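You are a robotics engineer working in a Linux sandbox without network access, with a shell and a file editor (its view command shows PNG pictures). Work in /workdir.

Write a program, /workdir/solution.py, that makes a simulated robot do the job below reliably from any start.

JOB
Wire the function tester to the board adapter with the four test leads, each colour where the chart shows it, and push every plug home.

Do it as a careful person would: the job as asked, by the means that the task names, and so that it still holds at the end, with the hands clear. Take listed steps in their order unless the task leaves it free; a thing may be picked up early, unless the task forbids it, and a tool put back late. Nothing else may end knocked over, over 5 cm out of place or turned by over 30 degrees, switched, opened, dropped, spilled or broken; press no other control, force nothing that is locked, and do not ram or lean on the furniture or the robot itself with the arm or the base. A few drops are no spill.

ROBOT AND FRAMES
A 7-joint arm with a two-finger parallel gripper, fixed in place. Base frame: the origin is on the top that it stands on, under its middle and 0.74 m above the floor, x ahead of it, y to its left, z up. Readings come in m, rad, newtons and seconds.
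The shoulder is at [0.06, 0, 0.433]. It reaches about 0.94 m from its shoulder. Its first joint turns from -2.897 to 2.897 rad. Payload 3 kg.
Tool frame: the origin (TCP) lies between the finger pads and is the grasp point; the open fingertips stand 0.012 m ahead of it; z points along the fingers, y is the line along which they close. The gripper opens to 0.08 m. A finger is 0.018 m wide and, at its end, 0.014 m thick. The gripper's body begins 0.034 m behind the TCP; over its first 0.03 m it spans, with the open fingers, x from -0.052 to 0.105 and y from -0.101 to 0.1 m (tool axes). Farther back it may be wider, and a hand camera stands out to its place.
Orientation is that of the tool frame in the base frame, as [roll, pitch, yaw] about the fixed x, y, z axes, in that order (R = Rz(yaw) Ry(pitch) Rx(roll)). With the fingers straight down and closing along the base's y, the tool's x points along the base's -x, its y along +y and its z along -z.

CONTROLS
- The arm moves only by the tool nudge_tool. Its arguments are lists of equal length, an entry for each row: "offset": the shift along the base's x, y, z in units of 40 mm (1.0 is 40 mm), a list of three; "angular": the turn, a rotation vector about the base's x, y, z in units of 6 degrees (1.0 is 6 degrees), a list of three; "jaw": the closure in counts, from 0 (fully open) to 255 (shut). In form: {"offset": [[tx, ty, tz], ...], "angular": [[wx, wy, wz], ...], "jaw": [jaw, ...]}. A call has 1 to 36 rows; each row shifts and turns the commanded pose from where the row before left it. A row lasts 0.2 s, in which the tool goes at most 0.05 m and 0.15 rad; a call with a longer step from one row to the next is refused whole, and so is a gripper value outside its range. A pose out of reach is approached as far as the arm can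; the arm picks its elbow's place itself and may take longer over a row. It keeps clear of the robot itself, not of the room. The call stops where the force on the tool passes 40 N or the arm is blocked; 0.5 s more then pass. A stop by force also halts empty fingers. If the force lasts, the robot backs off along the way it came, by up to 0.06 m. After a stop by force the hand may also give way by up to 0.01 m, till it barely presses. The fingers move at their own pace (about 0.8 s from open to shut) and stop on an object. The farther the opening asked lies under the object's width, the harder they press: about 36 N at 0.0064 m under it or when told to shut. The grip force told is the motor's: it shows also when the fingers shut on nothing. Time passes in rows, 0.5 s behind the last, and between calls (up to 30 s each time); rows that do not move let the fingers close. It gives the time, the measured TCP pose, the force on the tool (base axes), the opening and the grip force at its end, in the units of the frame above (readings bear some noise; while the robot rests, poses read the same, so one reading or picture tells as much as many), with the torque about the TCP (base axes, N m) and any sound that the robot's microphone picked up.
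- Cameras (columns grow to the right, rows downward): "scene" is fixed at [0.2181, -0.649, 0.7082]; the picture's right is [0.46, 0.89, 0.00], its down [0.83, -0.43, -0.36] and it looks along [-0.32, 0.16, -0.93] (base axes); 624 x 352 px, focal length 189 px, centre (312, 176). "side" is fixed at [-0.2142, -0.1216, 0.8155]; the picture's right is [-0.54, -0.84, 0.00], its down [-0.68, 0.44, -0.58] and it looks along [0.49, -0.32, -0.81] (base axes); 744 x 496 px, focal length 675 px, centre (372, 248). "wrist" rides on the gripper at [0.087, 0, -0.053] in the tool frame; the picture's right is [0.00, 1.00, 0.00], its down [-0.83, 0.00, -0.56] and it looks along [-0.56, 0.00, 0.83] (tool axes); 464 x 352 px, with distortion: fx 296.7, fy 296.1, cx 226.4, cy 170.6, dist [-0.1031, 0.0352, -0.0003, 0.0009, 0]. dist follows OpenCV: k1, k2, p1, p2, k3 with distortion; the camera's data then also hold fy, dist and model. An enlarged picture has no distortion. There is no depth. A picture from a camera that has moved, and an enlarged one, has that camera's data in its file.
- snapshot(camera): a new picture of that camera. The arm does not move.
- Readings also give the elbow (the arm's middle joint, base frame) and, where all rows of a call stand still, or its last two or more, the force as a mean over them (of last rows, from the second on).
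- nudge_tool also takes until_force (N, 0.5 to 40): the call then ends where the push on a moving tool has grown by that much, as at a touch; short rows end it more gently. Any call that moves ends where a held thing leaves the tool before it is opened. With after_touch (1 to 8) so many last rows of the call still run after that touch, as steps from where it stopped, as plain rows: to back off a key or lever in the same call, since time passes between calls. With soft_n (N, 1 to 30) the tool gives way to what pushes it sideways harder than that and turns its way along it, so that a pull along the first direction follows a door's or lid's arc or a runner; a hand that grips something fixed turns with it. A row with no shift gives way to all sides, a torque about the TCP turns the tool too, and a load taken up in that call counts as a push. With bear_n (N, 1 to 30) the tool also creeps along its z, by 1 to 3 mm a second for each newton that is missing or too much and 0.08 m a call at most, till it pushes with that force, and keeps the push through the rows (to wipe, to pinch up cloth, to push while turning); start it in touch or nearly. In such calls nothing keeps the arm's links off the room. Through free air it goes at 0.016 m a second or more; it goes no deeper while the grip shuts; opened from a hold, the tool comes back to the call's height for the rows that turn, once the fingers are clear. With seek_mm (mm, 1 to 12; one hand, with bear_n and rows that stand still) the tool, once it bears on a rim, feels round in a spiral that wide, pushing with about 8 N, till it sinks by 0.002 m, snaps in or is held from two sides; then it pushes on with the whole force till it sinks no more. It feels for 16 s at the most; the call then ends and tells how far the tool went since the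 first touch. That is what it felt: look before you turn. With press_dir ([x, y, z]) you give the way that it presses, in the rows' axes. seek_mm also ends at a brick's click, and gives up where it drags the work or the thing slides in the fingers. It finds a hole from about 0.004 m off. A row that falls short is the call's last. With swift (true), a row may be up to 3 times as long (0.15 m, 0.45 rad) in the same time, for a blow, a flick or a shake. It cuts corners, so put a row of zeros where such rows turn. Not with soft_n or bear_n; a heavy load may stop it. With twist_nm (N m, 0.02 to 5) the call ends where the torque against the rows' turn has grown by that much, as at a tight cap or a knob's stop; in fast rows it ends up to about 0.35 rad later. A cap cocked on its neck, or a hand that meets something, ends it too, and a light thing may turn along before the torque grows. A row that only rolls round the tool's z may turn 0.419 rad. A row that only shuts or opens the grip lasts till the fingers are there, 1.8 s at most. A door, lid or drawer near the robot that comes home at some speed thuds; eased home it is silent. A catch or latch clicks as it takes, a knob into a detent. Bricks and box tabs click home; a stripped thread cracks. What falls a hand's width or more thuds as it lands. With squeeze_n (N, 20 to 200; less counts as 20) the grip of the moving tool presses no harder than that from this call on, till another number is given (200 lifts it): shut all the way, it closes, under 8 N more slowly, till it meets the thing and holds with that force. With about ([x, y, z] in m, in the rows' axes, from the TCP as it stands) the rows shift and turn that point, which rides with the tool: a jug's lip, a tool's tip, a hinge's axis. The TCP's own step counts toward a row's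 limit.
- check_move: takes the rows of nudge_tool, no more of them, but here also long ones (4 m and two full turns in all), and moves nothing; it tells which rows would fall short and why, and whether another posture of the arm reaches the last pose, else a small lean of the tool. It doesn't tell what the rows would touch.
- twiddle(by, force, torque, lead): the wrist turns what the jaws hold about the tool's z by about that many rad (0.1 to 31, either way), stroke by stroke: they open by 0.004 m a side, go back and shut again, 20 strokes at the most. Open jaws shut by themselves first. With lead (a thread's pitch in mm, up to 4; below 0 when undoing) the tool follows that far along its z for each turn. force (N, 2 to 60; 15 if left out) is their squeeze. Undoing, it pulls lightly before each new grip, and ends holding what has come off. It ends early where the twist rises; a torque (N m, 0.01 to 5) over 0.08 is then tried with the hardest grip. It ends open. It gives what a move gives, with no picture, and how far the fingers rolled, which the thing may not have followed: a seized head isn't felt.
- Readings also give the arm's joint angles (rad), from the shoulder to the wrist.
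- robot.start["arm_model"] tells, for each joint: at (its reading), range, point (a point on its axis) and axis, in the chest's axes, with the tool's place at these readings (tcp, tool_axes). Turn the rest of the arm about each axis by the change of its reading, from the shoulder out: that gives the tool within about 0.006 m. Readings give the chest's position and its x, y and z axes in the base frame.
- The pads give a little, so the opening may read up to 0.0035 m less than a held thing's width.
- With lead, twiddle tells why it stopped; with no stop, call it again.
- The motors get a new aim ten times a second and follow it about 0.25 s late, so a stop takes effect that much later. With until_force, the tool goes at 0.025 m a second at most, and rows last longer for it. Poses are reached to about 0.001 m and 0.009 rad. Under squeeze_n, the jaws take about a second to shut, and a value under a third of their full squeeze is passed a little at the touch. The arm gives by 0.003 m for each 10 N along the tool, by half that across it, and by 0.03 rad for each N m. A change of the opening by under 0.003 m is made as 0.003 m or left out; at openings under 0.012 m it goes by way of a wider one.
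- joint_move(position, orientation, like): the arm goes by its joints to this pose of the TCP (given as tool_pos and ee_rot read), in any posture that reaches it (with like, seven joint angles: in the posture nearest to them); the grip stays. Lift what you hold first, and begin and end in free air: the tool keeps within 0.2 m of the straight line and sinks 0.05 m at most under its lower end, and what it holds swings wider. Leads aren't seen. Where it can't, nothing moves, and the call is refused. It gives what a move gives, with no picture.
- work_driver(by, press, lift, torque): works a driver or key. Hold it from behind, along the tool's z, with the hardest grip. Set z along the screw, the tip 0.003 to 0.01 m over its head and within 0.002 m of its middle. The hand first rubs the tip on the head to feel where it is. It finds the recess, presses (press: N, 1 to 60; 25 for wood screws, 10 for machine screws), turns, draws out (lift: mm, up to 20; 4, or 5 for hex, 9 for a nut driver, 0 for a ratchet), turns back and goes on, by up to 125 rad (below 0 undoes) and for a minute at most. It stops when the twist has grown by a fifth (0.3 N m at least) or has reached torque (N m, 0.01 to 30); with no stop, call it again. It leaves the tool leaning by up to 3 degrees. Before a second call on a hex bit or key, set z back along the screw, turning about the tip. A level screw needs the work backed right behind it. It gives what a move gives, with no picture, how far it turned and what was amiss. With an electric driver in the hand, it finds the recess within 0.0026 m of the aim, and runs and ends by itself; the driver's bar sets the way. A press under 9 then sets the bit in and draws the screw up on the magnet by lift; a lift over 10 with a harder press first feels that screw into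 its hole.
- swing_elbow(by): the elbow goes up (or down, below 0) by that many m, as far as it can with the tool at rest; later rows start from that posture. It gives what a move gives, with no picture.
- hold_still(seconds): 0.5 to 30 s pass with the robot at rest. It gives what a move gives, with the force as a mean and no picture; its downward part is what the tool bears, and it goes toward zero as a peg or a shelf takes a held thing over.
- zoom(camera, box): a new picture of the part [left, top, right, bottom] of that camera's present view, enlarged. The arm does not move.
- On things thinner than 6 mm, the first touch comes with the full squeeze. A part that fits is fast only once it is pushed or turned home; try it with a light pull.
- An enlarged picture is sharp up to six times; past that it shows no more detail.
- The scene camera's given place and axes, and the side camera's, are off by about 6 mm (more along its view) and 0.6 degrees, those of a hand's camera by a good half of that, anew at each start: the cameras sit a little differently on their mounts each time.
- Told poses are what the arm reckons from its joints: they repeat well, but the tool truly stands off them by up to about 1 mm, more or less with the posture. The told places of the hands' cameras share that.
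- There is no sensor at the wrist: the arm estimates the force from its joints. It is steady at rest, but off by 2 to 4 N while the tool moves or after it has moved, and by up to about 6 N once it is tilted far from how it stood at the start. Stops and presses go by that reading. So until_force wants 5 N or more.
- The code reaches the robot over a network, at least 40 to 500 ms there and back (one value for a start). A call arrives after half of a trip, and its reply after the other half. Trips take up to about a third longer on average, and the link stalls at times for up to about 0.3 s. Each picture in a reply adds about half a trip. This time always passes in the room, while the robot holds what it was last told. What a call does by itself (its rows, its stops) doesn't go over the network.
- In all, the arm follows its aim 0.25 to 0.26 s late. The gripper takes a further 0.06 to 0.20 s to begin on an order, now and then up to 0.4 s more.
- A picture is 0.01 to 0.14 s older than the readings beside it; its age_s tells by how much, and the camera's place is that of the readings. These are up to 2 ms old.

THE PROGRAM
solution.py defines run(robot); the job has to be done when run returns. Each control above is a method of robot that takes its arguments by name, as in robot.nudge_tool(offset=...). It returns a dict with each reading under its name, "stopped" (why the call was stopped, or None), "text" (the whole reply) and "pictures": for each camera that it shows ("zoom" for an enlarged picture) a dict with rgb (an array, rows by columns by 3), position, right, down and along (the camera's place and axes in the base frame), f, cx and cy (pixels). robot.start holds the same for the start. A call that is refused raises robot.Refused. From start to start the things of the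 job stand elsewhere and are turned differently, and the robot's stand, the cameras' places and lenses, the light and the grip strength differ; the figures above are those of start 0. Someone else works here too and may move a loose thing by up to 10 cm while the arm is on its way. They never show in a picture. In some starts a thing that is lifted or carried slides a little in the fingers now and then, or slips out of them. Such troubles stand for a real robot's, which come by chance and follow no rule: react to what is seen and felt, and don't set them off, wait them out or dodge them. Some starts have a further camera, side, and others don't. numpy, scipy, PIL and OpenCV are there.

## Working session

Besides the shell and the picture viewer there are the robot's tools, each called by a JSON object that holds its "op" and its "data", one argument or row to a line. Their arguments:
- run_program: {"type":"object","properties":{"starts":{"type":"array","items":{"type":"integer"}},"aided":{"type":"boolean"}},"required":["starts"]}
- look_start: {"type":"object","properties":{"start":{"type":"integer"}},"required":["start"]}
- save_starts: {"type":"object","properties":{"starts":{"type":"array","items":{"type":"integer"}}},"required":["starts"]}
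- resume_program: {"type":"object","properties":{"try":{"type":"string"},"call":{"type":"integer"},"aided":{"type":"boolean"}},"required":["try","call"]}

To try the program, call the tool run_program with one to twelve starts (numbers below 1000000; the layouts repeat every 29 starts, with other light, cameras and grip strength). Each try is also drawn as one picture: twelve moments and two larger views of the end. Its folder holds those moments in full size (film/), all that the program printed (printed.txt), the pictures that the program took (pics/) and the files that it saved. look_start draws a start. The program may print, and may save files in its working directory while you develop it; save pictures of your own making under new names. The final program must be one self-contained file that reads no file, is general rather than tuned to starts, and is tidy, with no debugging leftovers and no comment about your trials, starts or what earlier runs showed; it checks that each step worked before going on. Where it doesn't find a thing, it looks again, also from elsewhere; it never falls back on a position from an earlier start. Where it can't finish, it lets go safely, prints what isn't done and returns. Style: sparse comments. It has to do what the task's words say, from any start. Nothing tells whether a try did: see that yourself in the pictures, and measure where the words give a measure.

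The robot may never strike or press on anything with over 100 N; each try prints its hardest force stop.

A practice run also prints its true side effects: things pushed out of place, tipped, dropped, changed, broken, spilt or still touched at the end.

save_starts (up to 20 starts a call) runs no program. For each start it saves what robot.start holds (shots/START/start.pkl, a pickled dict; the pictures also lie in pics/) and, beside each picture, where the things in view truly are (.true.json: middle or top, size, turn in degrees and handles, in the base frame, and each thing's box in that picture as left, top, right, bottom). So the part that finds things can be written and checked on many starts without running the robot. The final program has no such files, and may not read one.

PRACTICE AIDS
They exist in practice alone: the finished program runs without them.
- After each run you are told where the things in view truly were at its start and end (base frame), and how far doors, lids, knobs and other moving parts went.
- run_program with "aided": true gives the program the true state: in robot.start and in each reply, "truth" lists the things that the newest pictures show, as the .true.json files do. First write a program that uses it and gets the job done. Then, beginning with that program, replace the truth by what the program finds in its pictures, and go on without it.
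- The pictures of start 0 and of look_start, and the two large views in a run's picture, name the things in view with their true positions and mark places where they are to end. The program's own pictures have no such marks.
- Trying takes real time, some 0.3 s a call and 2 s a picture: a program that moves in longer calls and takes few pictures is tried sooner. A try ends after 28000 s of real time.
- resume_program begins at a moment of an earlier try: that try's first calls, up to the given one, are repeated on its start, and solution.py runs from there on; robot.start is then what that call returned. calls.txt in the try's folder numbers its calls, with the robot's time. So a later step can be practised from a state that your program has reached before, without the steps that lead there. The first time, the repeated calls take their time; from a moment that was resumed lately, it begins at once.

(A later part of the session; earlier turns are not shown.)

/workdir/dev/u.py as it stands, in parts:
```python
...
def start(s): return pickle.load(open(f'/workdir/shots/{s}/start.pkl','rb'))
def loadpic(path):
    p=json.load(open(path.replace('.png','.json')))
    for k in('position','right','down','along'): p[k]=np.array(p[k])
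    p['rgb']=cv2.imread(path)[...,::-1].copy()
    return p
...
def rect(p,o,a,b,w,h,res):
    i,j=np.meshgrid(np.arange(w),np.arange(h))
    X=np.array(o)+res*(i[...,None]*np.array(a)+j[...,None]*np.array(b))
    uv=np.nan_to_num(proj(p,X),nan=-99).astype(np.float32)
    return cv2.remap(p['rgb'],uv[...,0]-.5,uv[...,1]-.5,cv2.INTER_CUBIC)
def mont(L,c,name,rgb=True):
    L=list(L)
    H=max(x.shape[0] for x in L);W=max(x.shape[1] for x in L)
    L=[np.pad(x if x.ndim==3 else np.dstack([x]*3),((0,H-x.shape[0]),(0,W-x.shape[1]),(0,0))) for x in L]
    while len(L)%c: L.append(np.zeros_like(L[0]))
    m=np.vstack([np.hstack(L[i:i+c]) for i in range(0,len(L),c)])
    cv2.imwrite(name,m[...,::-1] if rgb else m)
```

View /workdir/v/a.png

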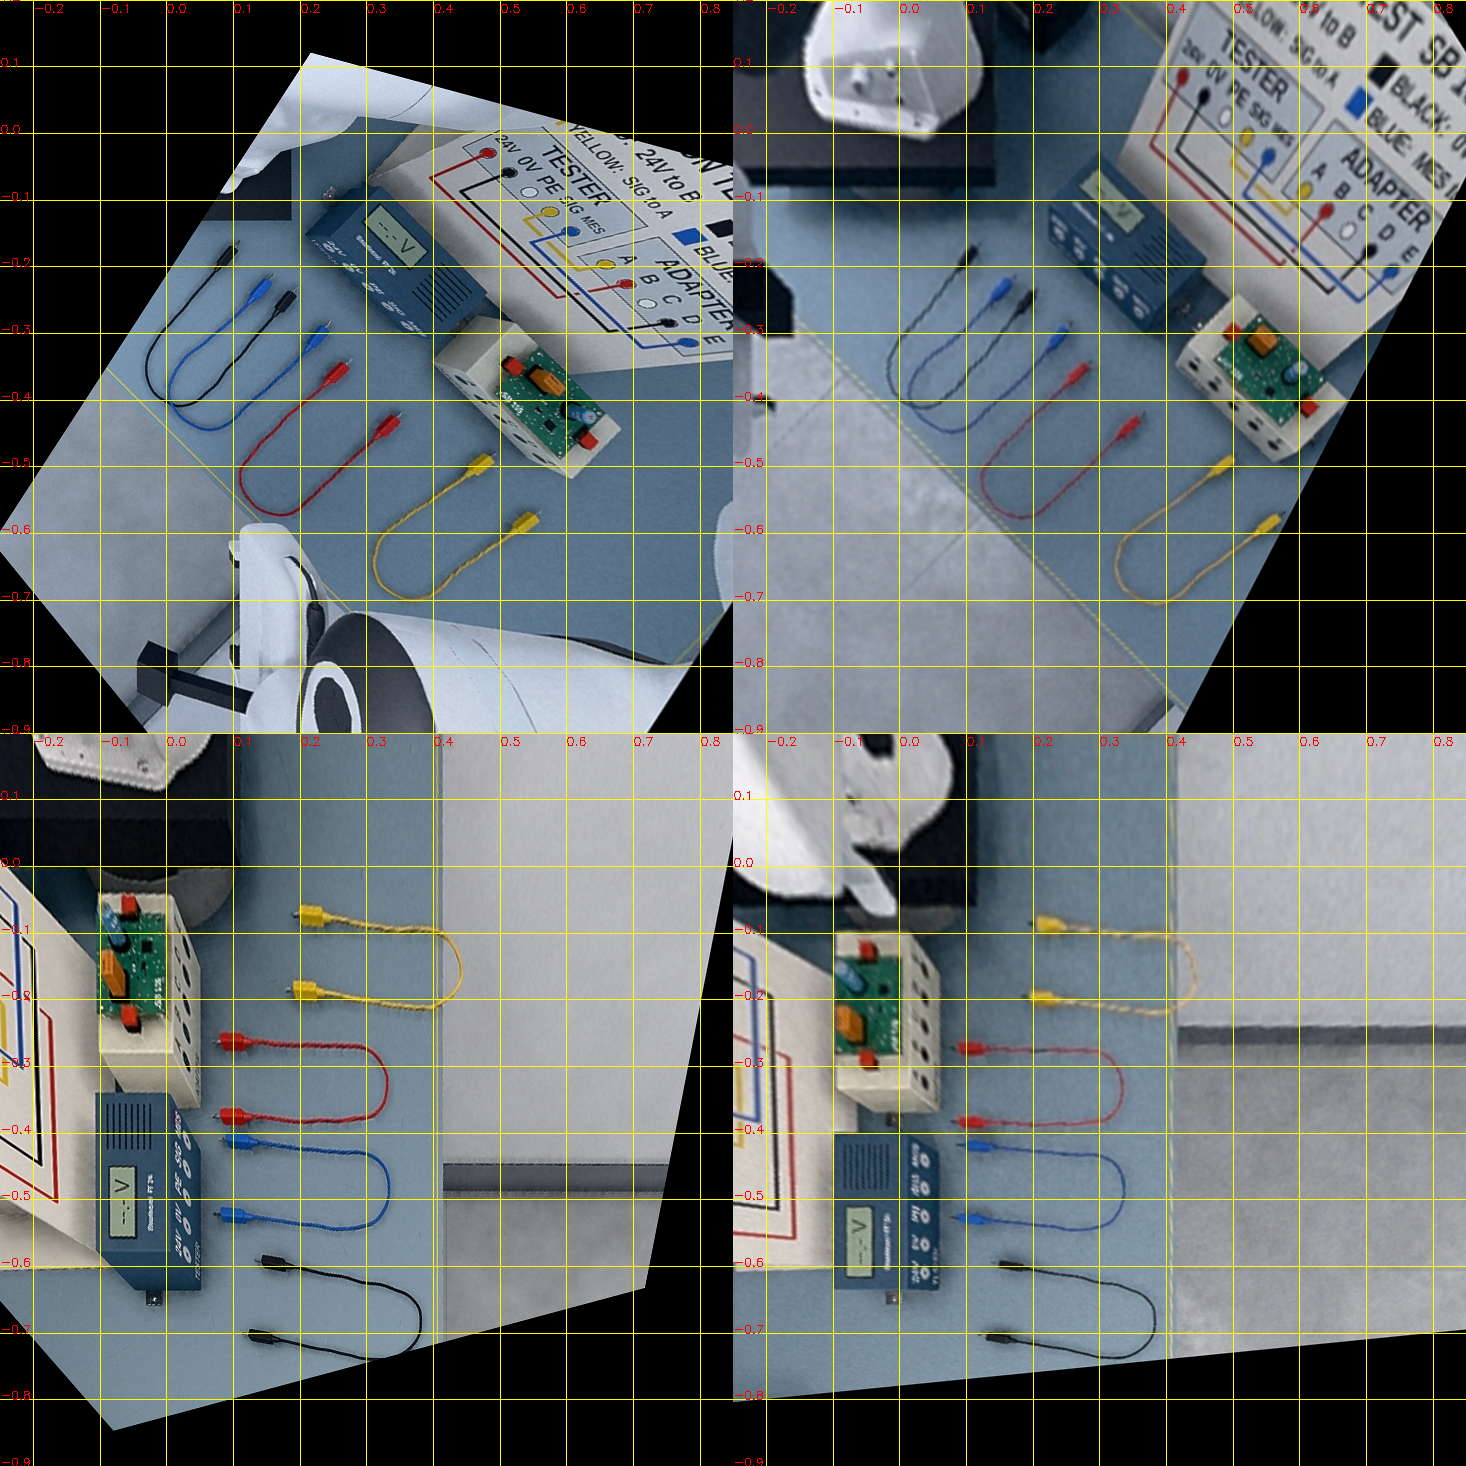

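```bash
cd /workdir; cat > solution.py <<'E'
import numpy as np, time
from scipy.spatial.transform import Rotation as Rot
def frame(yaw,tilt,camfront):
    n=np.array([np.cos(yaw),np.sin(yaw),0]);up=np.array([0,0,1.])
    z=np.sin(tilt)*n-np.cos(tilt)*up
    x=np.cos(tilt)*n+np.sin(tilt)*up
    if not camfront: x=-x
    return np.stack([x,np.cross(z,x),z],1)
def run(robot):
    S={'r':robot.start}
    def go(p,R,jaw=0):
        r=S['r'];p0=np.array(r['tool_pos']);R0=Rot.from_euler('xyz',r['ee_rot'])
        w=(Rot.from_matrix(R)*R0.inv()).as_rotvec();d=np.array(p)-p0
        n=int(max(np.linalg.norm(d)/.04,np.linalg.norm(w)/.13))+1
        a=dict(offset=[list(d/n/.04)]*n,angular=[list(w/n/np.radians(6))]*n,jaw=[jaw]*n)
        c=robot.check_move(**a);print('CHECK',c)
        t=time.time();r=S['r']=robot.nudge_tool(**a);print(time.time()-t,r['text'],list(r),list(r['pictures']),p,flush=True)
    yaw=np.radians(45);n=np.array([np.cos(yaw),np.sin(yaw),0])
    T=np.array([.295,-.24,0]);A=np.array([.485,-.425,0])
    go(T-.2*n+[0,0,.25],frame(yaw,0,False))
    robot.snapshot(camera='wrist')
    go(T-.13*n+[0,0,.1],frame(yaw,.4,False))
    r=robot.zoom(camera='wrist',box=[116,60,348,236]);print({k:v for k,v in r.items() if k!='pictures'},{k:(v if k!='rgb' else v.shape) for k,v in r['pictures']['zoom'].items()})
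    robot.zoom(camera='wrist',box=[0,0,464,352])
    go(A-.13*n+[0,0,.1],frame(yaw,.4,False))
    robot.zoom(camera='wrist',box=[116,60,348,236])
    robot.zoom(camera='side',box=[200,80,500,280])
    go([.34,-.437,.05],frame(yaw,0,False))
    robot.zoom(camera='wrist',box=[166,200,286,320])
    robot.zoom(camera='scene',box=[300,150,500,350])
    go([.34,-.437,.15],frame(yaw,0,False),255)
    robot.zoom(camera='wrist',box=[146,200,306,352])
E
```

```text
(no output)
```

{"op": "run_program", "data": {
  "starts": [0]
}}

```text
start 0: the program ran to its end; ended at 13 s after 18 calls; force stops 0; side effects: none; picture: runs/004_start0/film.png
truly, at the start (base frame, m): red test lead middle [0.2, -0.493, 0.003]; red test plug middle [0.264, -0.357, 0.007], turned -46.0 degrees; red test plug middle [0.34, -0.437, 0.007], turned -46.0 degrees; black test lead middle [0.054, -0.325, 0.003]; black test plug middle [0.099, -0.183, 0.007], turned -40.0 degrees; black test plug middle [0.186, -0.251, 0.007], turned -40.0 degrees; yellow test lead middle [0.401, -0.623, 0.003]; yellow test plug middle [0.478, -0.495, 0.007], turned -53.0 degrees; yellow test plug middle [0.545, -0.582, 0.007], turned -53.0 degrees; blue test lead middle [0.094, -0.366, 0.004]; blue test plug middle [0.149, -0.232, 0.007], turned -42.0 degrees; blue test plug middle [0.234, -0.303, 0.007], turned -40.0 degrees
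truly, at the end (base frame, m): red test lead middle [0.2, -0.493, 0.003]; red test plug middle [0.264, -0.357, 0.007], turned -46.0 degrees; red test plug middle [0.34, -0.437, 0.007], turned -46.0 degrees; black test lead middle [0.054, -0.325, 0.003]; black test plug middle [0.099, -0.183, 0.007], turned -40.0 degrees; black test plug middle [0.186, -0.251, 0.007], turned -40.0 degrees; yellow test lead middle [0.401, -0.623, 0.003]; yellow test plug middle [0.478, -0.495, 0.007], turned -53.0 degrees; yellow test plug middle [0.545, -0.582, 0.007], turned -53.0 degrees; blue test lead middle [0.094, -0.366, 0.004]; blue test plug middle [0.149, -0.232, 0.007], turned -42.0 degrees; blue test plug middle [0.234, -0.303, 0.007], turned -40.0 degrees; wiring chart middle [0.526, -0.148, 0.133], turned -43.0 degrees
9]), 'f': 576.6, 'cx': 220.7, 'cy': 222.9, 'age_s': 0.107, 'rgb': (354, 464, 3)}
CHECK {'stopped': None, 'text': 'every row is in reach', 'every row is in reach': '', 'pictures': {}}
0.4522881507873535 time: 7.3
tool_pos: [0.3932, -0.5163, 0.099]
ee_rot: [3.133, 0.402, -2.356]
wrist_force: [0.6, 1.9, -0.4]
ft_torque: [-0.29, 0.09, 0.08]
finger_gap: 0.08
grip_force: 0.0
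joint angles: [-1.237, 0.81, 0.18, 1.791, 0.379, 0.724, -2.197]
elbow: [0.1669, -0.264, 0.5919]
joints allow a turn about the tool's z of: [4.538, -2.269]
chest position: [0.0, -0.0002, 0.4328]
chest axes: [[1.0, 0.0, 0.0], [0.0, 1.0, 0.0], [0.0, 0.0, 1.0]] ['stopped', 'text', 'time', 'tool_pos', 'ee_rot', 'wrist_force', 'ft_torque', 'finger_gap', 'grip_force', 'joint angles', 'elbow', "joints allow a turn about the tool's z of", 'chest position', 'chest axes', 'pictures'] [] [ 0.39307612 -0.51692388  0.1       ]
CHECK {'stopped': None, 'text': 'every row is in reach', 'every row is in reach': '', 'pictures': {}}
0.3090338706970215 time: 9.6
tool_pos: [0.3399, -0.4371, 0.0511]
ee_rot: [-3.133, -0.002, -2.351]
wrist_force: [3.4, 2.3, 1.3]
ft_torque: [-0.36, 0.36, 0.07]
finger_gap: 0.08
grip_force: 0.1
joint angles: [-0.899, 0.723, -0.068, 2.213, 0.227, 0.204, -1.96]
elbow: [0.224, -0.215, 0.6161]
joints allow a turn about the tool's z of: [4.712, -2.618]
chest position: [0.0, -0.0002, 0.4328]
chest axes: [[1.0, 0.0, -0.0001], [0.0, 1.0, -0.0001], [0.0001, 0.0001, 1.0]] ['stopped', 'text', 'time', 'tool_pos', 'ee_rot', 'wrist_force', 'ft_torque', 'finger_gap', 'grip_force', 'joint angles', 'elbow', "joints allow a turn about the tool's z of", 'chest position', 'chest axes', 'pictures'] [] [0.34, -0.437, 0.05]
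CHECK {'stopped': None, 'text': 'every row is in reach', 'every row is in reach': '', 'pictures': {}}
0.48450398445129395 time: 12.4
tool_pos: [0.3393, -0.4374, 0.1497]
ee_rot: [3.136, -0.002, -2.36]
wrist_force: [0.1, 1.5, 0.2]
ft_torque: [-0.24, 0.13, -0.03]
finger_gap: 0.0
grip_force: 27.8
joint angles: [-0.836, 0.454, -0.147, 2.306, 0.159, 0.394, -1.895]
elbow: [0.1931, -0.1652, 0.681]
joints allow a turn about the tool's z of: [4.538, -2.618]
chest position: [0.0, -0.0002, 0.4328]
chest axes: [[1.0, 0.0, 0.0], [0.0, 1.0, 0.0], [0.0, 0.0, 1.0]] ['stopped', 'text', 'time', 'tool_pos', 'ee_rot', 'wrist_force', 'ft_torque', 'finger_gap', 'grip_force', 'joint angles', 'elbow', "joints allow a turn about the tool's z of", 'chest position', 'chest axes', 'pictures'] [] [0.34, -0.437, 0.15]
```

```bash
cd /workdir; ls -R runs/004_start0 | head -60; cat runs/004_start0/calls.txt | cut -c1-150; head -40 runs/004_start0/printed.txt | cut -c1-400; python3 -c "
import sys;sys.path.insert(0,'dev')
from u import *
mont([loadpic(f)['rgb'] for f in sorted(glob.glob('runs/004_start0/pics/*.png'))][3:],3,'v/a.png')"
```

```text
runs/004_start0:
calls.txt
film
film.png
pics
printed.txt
solution.py

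runs/004_start0/film:
00_0s.png
01_0s.png
02_5s.png
03_5s.png
04_5s.png
05_5s.png
06_10s.png
07_10s.png
08_10s.png
09_10s.png
10_13s.png
11_13s.png

runs/004_start0/pics:
000_scene.json
000_scene.png
000_side.json
000_side.png
000_wrist.json
000_wrist.png
003_wrist.json
003_wrist.png
006_zoom.json
006_zoom.png
007_zoom.json
007_zoom.png
011_zoom.json
011_zoom.png
012_zoom.json
012_zoom.png
015_zoom.json
015_zoom.png
016_zoom.json
016_zoom.png
020_zoom.json
020_zoom.png
1 0.1 s check_move
2 2.2 s nudge_tool
3 2.4 s snapshot
4 2.7 s check_move
5 4.4 s nudge_tool
6 4.6 s zoom
7 4.9 s zoom
8 5.2 s check_move
9 7.3 s nudge_tool
10 7.5 s zoom
11 7.8 s zoom
12 8.0 s check_move
13 9.6 s nudge_tool
14 9.9 s zoom
15 10.3 s zoom
16 10.6 s check_move
17 12.4 s nudge_tool
18 12.7 s zoom
CHECK {'stopped': None, 'text': 'every row is in reach', 'every row is in reach': '', 'pictures': {}}
0.4044673442840576 time: 2.2
tool_pos: [0.1537, -0.3816, 0.2506]
ee_rot: [-3.138, -0.002, -2.358]
wrist_force: [-0.5, 3.2, 1.1]
ft_torque: [-0.32, 0.09, -0.1]
finger_gap: 0.08
grip_force: 0.1
joint angles: [-1.433, -0.105, 0.106, 2.751, 0.023, 0.492, -2.129]
elbow: [0.075, -0.047, 0.756]
joints allow a turn about the tool's z of: [4.887, -1.571]
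chest position: [0.0, -0.0002, 0.4328]
chest axes: [[1.0, 0.0, 0.0], [0.0, 1.0, 0.0], [0.0, 0.0, 1.0]] ['stopped', 'text', 'time', 'tool_pos', 'ee_rot', 'wrist_force', 'ft_torque', 'finger_gap', 'grip_force', 'joint angles', 'elbow', "joints allow a turn about the tool's z of", 'chest position', 'chest axes', 'pictures'] [] [ 0.15357864 -0.38142136  0.25      ]
CHECK {'stopped': None, 'text': 'every row is in reach', 'every row is in reach': '', 'pictures': {}}
0.30823445320129395 time: 4.4
tool_pos: [0.2033, -0.3318, 0.1]
ee_rot: [-3.14, 0.401, -2.354]
wrist_force: [1.0, 2.5, -1.1]
ft_torque: [-0.24, -0.08, 0.0]
finger_gap: 0.08
grip_force: 0.1
joint angles: [-1.559, 0.421, 0.311, 2.616, 0.653, 0.386, -2.686]
elbow: [0.0879, -0.1999, 0.6898]
joints allow a turn about the tool's z of: [5.061, -2.269]
chest position: [0.0, -0.0002, 0.4328]
chest axes: [[1.0, 0.0, 0.0], [0.0, 1.0, 0.0], [0.0, 0.0, 1.0]] ['stopped', 'text', 'time', 'tool_pos', 'ee_rot', 'wrist_force', 'ft_torque', 'finger_gap', 'grip_force', 'joint angles', 'elbow', "joints allow a turn about the tool's z of", 'chest position', 'chest axes', 'pictures'] [] [ 0.20307612 -0.33192388  0.1       ]
{'stopped': None, 'text': '1.94 times; it has an f, cx and cy of its own', '1.94 times; it has an f, cx and cy of its own': ''} {'position': array([ 0.1318, -0.4027,  0.1159]), 'right': array([-0.7083,  0.7059, -0.0011]), 'down': array([0.3804, 0.383 , 0.8417]), 'along': array([ 0.5946,  0.5958, -0.5399]), 'f': 576.6, 'cx': 220.7, 'cy': 222.9, 'age_s': 0.107, 'rgb': (354, 464, 3)}
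CHECK {'stopped': None, 'text': 'every row is in reach', 'every row is in reach': '', 'pictures': {}}
0.4522881507873535 time: 7.3
tool_pos: [0.3932, -0.5163, 0.099]
ee_rot: [3.133, 0.402, -2.356]
wrist_force: [0.6, 1.9, -0.4]
ft_torque: [-0.29, 0.09, 0.08]
finger_gap: 0.08
grip_force: 0.0
joint angles: [-1.237, 0.81, 0.18, 1.791, 0.379, 0.724, -2.197]
elbow: [0.1669, -0.264, 0.5919]
joints allow a turn about the tool's z of: [4.538, -2.269]
chest position: [0.0, -0.0002, 0.4328]
chest axes: [[1.0, 0.0, 0.0], [0.0, 1.0, 0.0], [0.0, 0.0, 1.0]] ['stopped', 'text', 'time', 'tool_pos', 'ee_rot', 'wrist_force', 'ft_torque', 'finger_gap', 'grip_force', 'joint angles', 'elbow', "joints allow a turn about the tool's z of", 'chest position', 'chest axes', 'pictures'] [] [ 0.39307612 -0.51692388  0.1       ]
```

View /workdir/v/a.png

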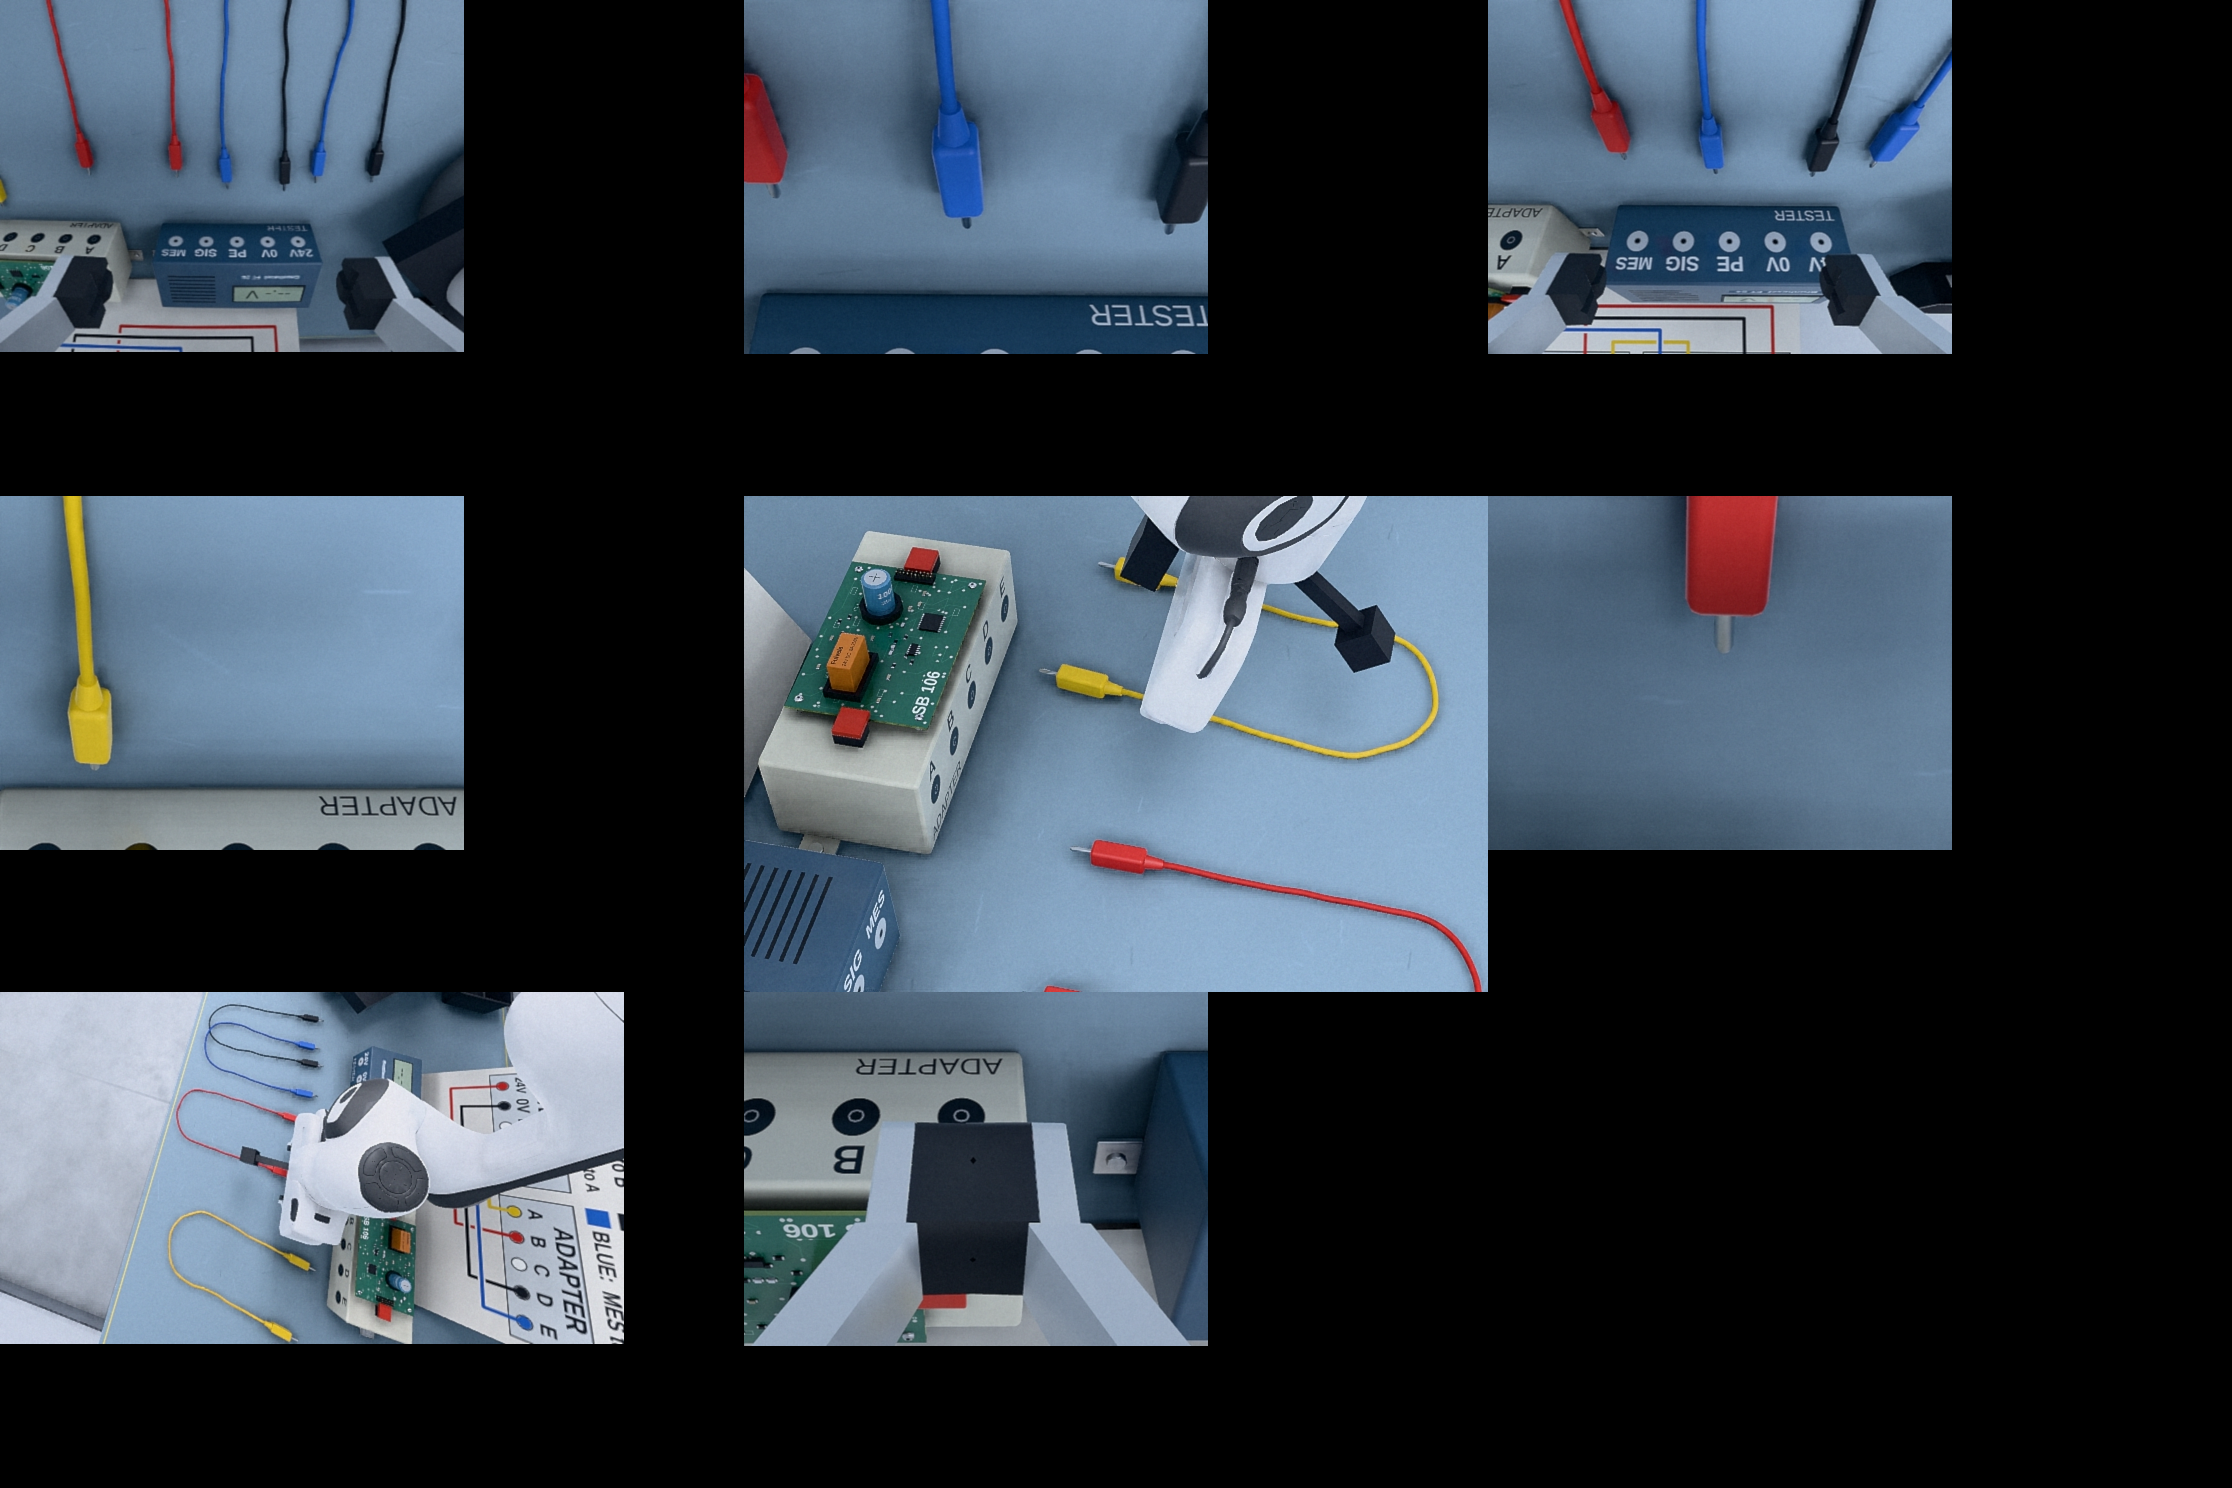

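View /workdir/runs/004_start0/film.png

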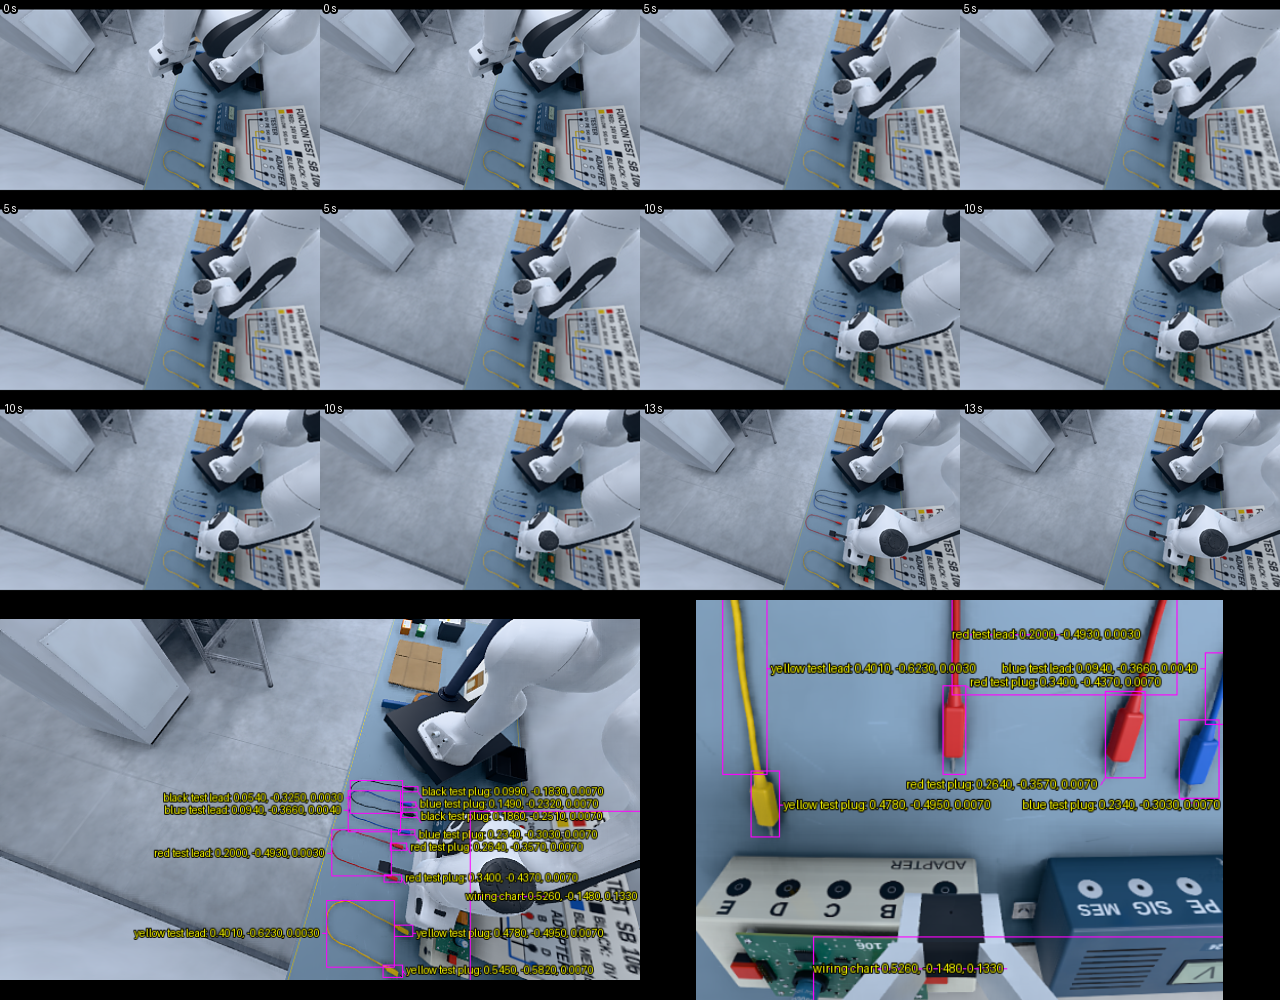

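```bash
cd /workdir; python3 -c "
import sys;sys.path.insert(0,'dev')
from u import *
L=[]
for s in [8,14,17,27,2,6]:
    im=start(s)['pictures']['side']['rgb'].copy(); cv2.putText(im,str(s),(5,25),0,0.9,(255,0,0),2);L.append(im)
mont(L,2,'v/a.png')
L=[]
for s,c in [(0,'side'),(8,'side'),(8,'scene'),(20,'scene'),(2,'side'),(16,'scene')]:
    im=rect(start(s)['pictures'][c],[-.25,.25,0.1],[1,0,0],[0,-1,0],500,500,.001)
    for k in range(-2,9):
        x=int((k*.1+.25)/.001); cv2.line(im,(x,0),(x,732),(255,255,0),1); cv2.putText(im,f'{k/10}',(x,12),0,.4,(255,0,0))
    for k in range(-9,3):
        y=int((.25-k*.1)/.001); cv2.line(im,(0,y),(732,y),(255,255,0),1); cv2.putText(im,f'{k/10}',(0,y),0,.4,(255,0,0))
    L.append(((im/255.)**.6*255).astype('uint8'))
mont(L,3,'v/b.png')
"
```

```text
(no output)
```

View /workdir/v/a.png

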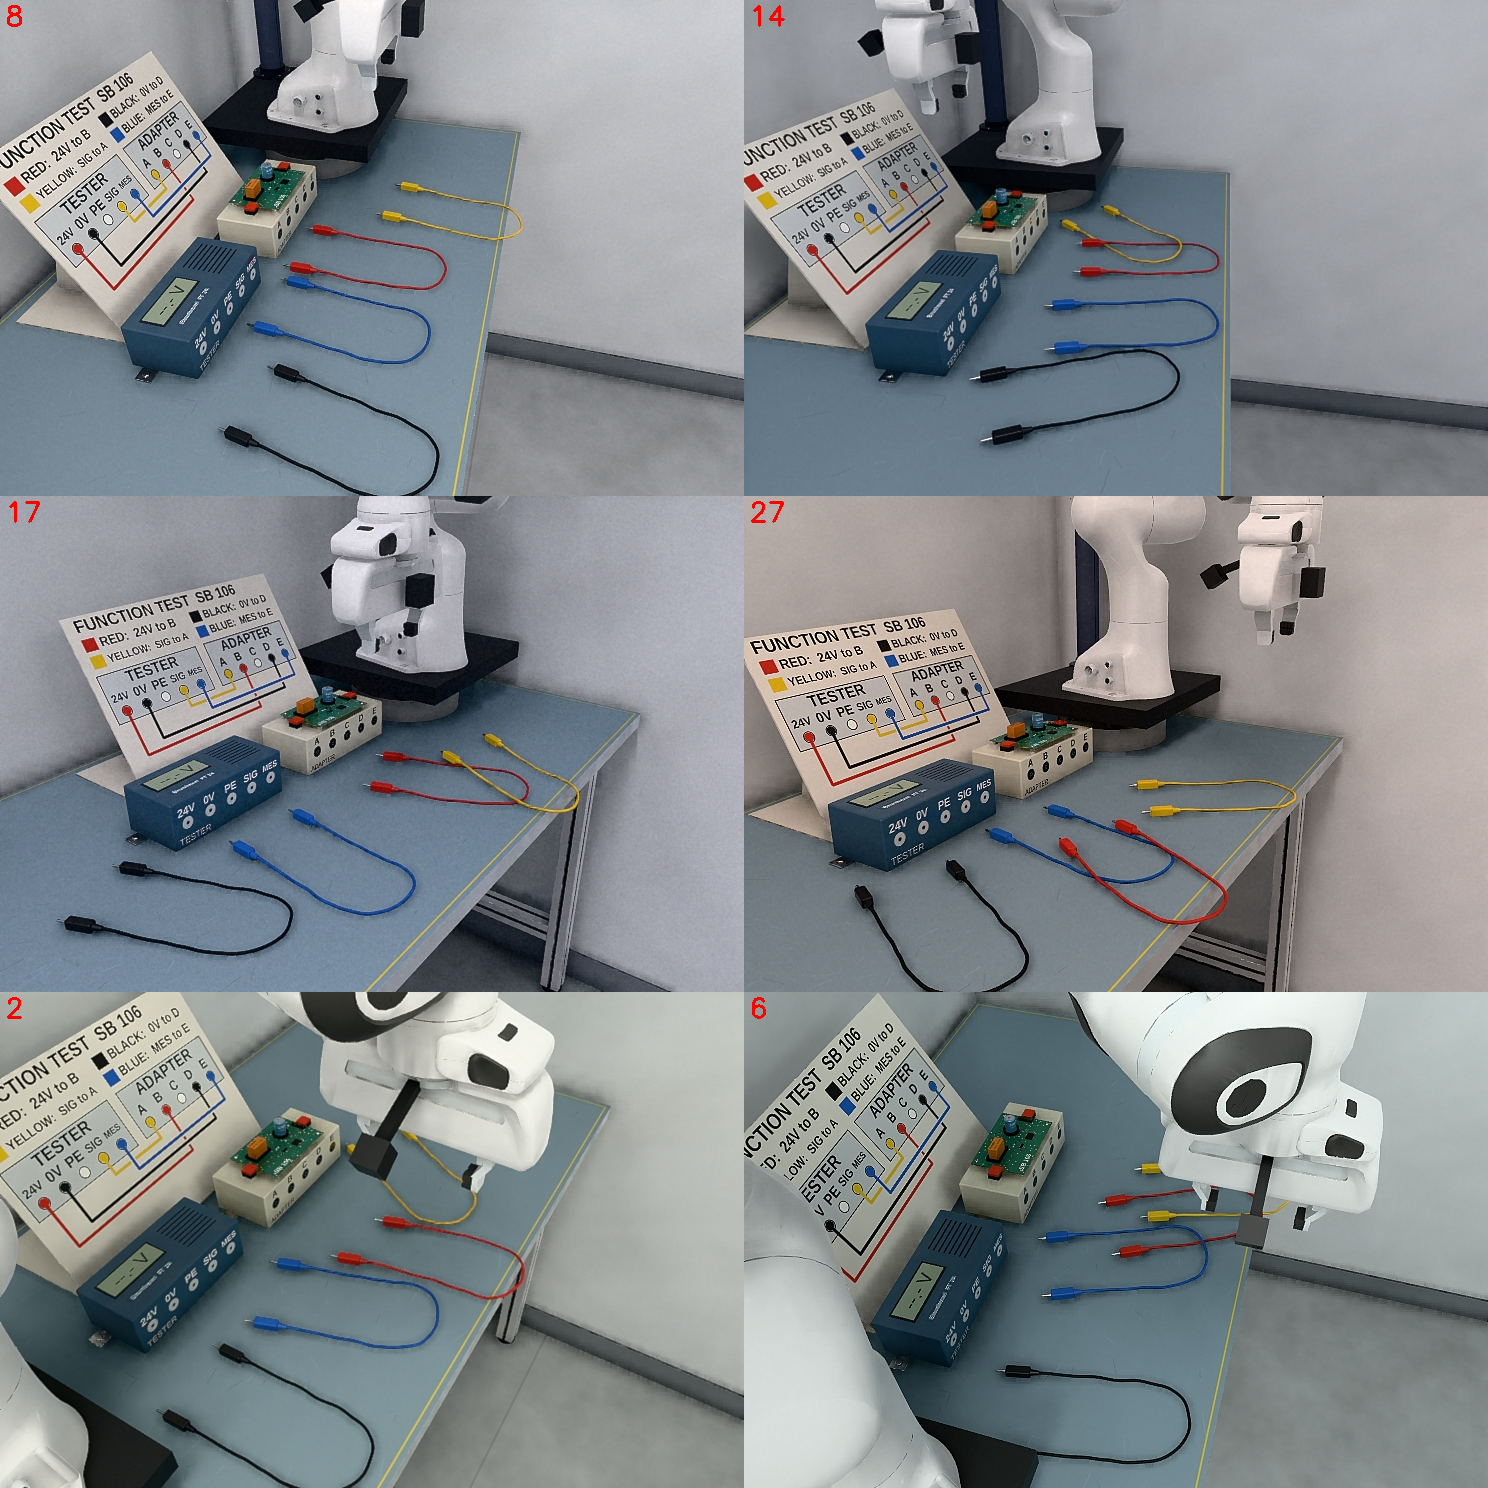

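View /workdir/v/b.png

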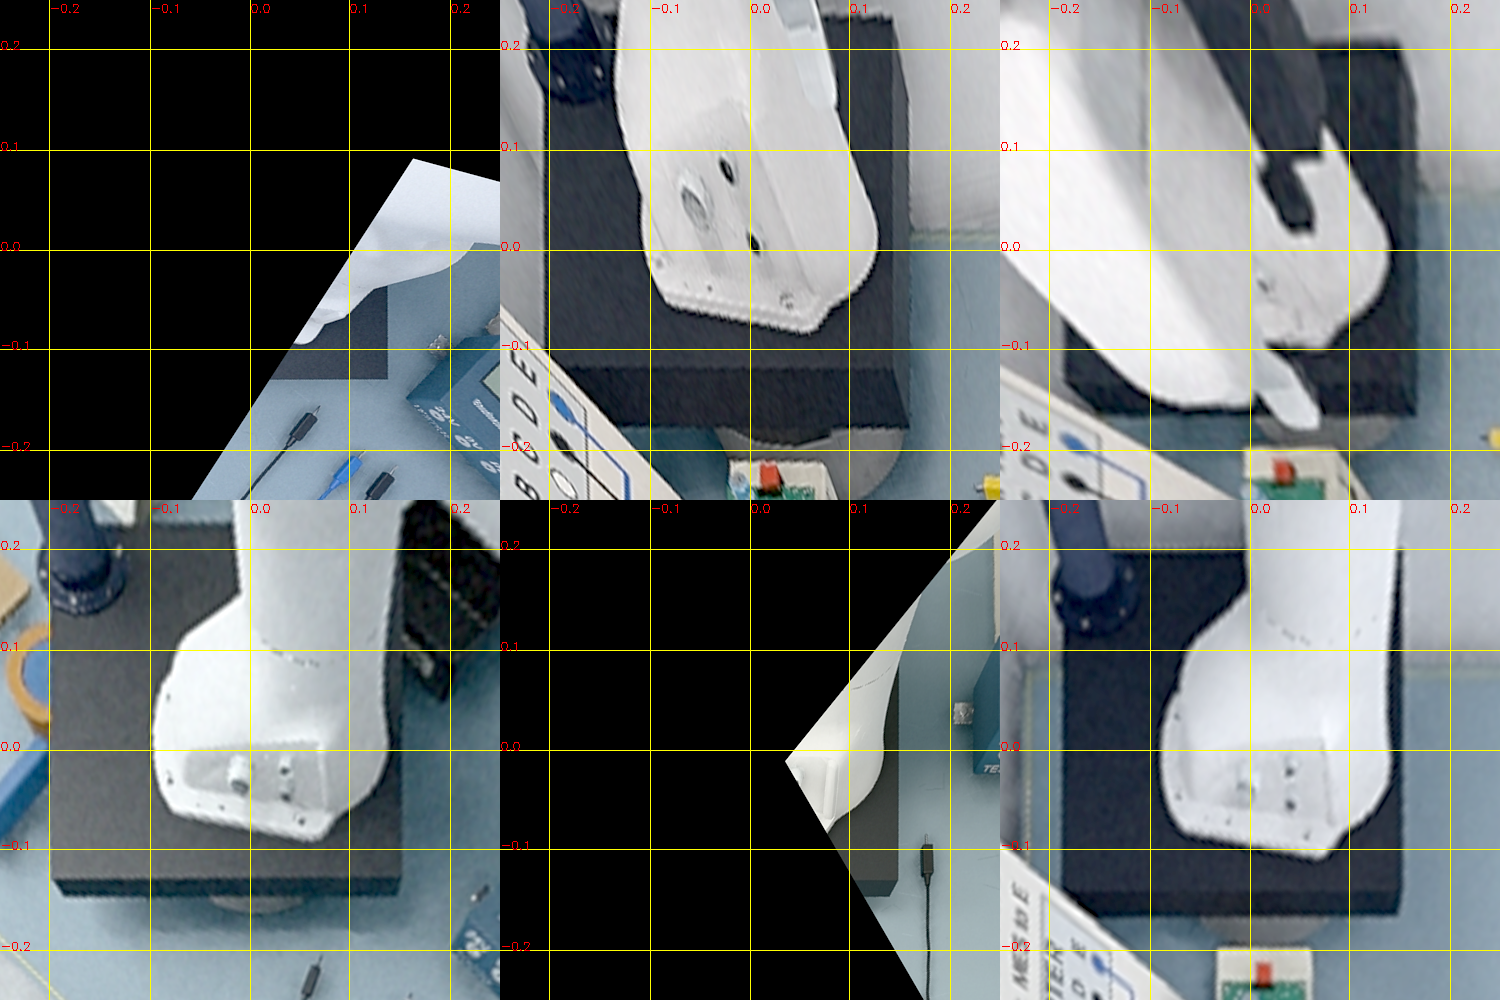

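```bash
cd /workdir; cat > dev/pcb.py <<'E'
import sys;sys.path.insert(0,'dev')
from u import *
def back(p,uv,z):
    uv=np.asarray(uv,float).reshape(-1,2)
    K=np.array([[p['f'],0,p['cx']],[0,p.get('fy',p['f']),p['cy']],[0,0,1]])
    xy=cv2.undistortPoints(uv[:,None],K,np.array(p.get('dist',[0]*5),float))[:,0]
    d=xy[:,:1]*p['right']+xy[:,1:]*p['down']+p['along']
    return p['position']+d*((z-p['position'][2])/d[:,2:])
for s in range(29):
    out=[]
    for c,p in start(s)['pictures'].items():
        hsv=cv2.cvtColor(cv2.GaussianBlur(p['rgb'],(0,0),.8),cv2.COLOR_RGB2HSV)
        m=((hsv[...,0]>62)&(hsv[...,0]<90)&(hsv[...,1]>110)&(hsv[...,2]>35)).astype('uint8')
        m=cv2.morphologyEx(m,cv2.MORPH_CLOSE,np.ones((5,5)))
        n,lab,st,_=cv2.connectedComponentsWithStats(m)
        for i in range(1,n):
            if st[i,4]<40: continue
            X=back(p,np.argwhere(lab==i)[:,::-1]+.5,.08)
            (cx,cy),(w,h),a=cv2.minAreaRect(X[:,:2].astype('f4'))
            if w<h:w,h,a=h,w,a-90
            if w>.04: out.append(f'{c[:2]}({cx:.3f},{cy:.3f} {w:.3f}x{h:.3f} {a:.0f})')
    print(s,*out)
E
python3 dev/pcb.py
```

```text
0 sc(0.517,-0.389 0.124x0.085 -43) wr(0.510,-0.385 0.123x0.082 -44) si(0.496,-0.375 0.125x0.088 -45)
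1 sc(0.507,-0.394 0.121x0.084 -46) wr(0.508,-0.383 0.123x0.082 -43) si(0.484,-0.388 0.104x0.037 -34)
2 sc(0.631,0.067 0.116x0.071 3) wr(0.630,0.084 0.125x0.075 1) si(0.627,0.086 0.126x0.086 1)
3 sc(0.514,-0.379 0.127x0.088 -45) wr(0.507,-0.390 0.120x0.076 -44) si(0.512,-0.383 0.131x0.089 -45) si(0.502,-0.323 0.046x0.027 2)
4 sc(0.511,-0.387 0.121x0.084 -47) wr(0.505,-0.380 0.128x0.086 -45) si(0.515,-0.380 0.128x0.089 -44) si(0.507,-0.331 0.048x0.029 -45)
5 sc(0.519,-0.379 0.124x0.086 -49) wr(0.509,-0.380 0.126x0.087 -45) si(0.504,-0.389 0.129x0.089 -45)
6 sc(0.620,0.076 0.117x0.074 3) wr(0.647,0.048 0.079x0.039 26) si(0.621,0.086 0.127x0.089 0)
7 sc(0.516,-0.378 0.114x0.086 -41) wr(0.513,-0.390 0.129x0.087 -44) si(0.524,-0.350 0.118x0.027 -38) si(0.489,-0.389 0.124x0.056 -46)
8 sc(0.017,-0.273 0.116x0.079 90) si(-0.036,-0.230 0.045x0.018 -67) si(0.020,-0.270 0.126x0.060 -88) si(-0.028,-0.313 0.047x0.018 -57)
9 sc(0.015,-0.280 0.117x0.080 -89) si(0.033,-0.273 0.120x0.078 -62)
10 sc(0.508,-0.382 0.118x0.079 -44) wr(0.509,-0.374 0.122x0.084 -45) si(0.483,-0.374 0.125x0.081 -44)
11 sc(-0.550,0.304 0.049x0.033 -50) sc(0.512,-0.388 0.122x0.086 -44) wr(0.512,-0.366 0.121x0.083 -44) si(0.492,-0.380 0.124x0.087 -44) si(0.483,-0.332 0.043x0.028 -44)
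12 sc(0.507,-0.379 0.125x0.087 -45) wr(0.508,-0.382 0.125x0.085 -44) si(0.457,-0.355 0.053x0.013 -9)
13 sc(0.531,-0.382 0.125x0.086 -45) wr(0.507,-0.383 0.120x0.080 -45) si(0.485,-0.392 0.110x0.058 -17)
14 sc(0.012,-0.265 0.123x0.087 89) wr(-0.001,-0.274 0.126x0.085 -90) si(0.034,-0.283 0.121x0.052 -87) si(-0.017,-0.315 0.058x0.015 -62)
15 sc(0.518,-0.378 0.125x0.087 -46) wr(0.512,-0.382 0.128x0.085 -45) si(0.513,-0.376 0.127x0.089 -44)
16 sc(0.011,-0.281 0.118x0.081 89) si(0.014,-0.272 0.125x0.087 -90) si(-0.020,-0.318 0.043x0.016 -52)
17 si(0.019,-0.272 0.118x0.081 -86)
18 sc(0.518,-0.387 0.127x0.087 -45) wr(0.523,-0.388 0.121x0.090 -57) si(0.496,-0.375 0.127x0.087 -45)
19 sc(0.517,-0.380 0.122x0.086 -46) wr(0.509,-0.382 0.126x0.085 -44) si(0.503,-0.378 0.128x0.085 -44)
20 sc(-0.602,0.376 0.042x0.040 -49) sc(0.526,-0.385 0.126x0.089 -44) wr(0.511,-0.374 0.125x0.086 -45) si(0.499,-0.402 0.129x0.057 -21)
21 sc(0.498,-0.396 0.113x0.080 -9) wr(0.508,-0.383 0.122x0.087 -45) si(0.503,-0.380 0.126x0.087 -45) si(0.494,-0.321 0.047x0.024 -5)
22 sc(0.487,-0.379 0.095x0.057 -10) wr(0.509,-0.378 0.124x0.084 -45) si(0.506,-0.371 0.127x0.085 -43) si(0.500,-0.315 0.044x0.018 -9)
23 sc(0.231,-1.613 0.075x0.046 86) sc(0.030,-0.270 0.123x0.042 -89) wr(0.004,-0.271 0.126x0.087 -90) si(0.048,-0.288 0.115x0.078 -63)
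24 sc(0.501,-0.392 0.119x0.079 -47) wr(0.514,-0.375 0.125x0.085 -45) si(0.486,-0.371 0.114x0.054 -46) si(0.484,-0.309 0.040x0.013 -7)
25 sc(0.518,-0.403 0.083x0.080 39) wr(0.505,-0.383 0.123x0.084 -45) si(0.500,-0.383 0.125x0.085 -45) si(0.491,-0.326 0.044x0.018 -4)
26 si(0.027,-0.272 0.126x0.088 89)
27 sc(0.010,-0.282 0.116x0.084 -90) si(0.030,-0.271 0.112x0.061 -64)
28 sc(0.514,-0.384 0.116x0.081 -52) wr(0.516,-0.381 0.130x0.077 -45) si(0.486,-0.380 0.122x0.081 -41)
```

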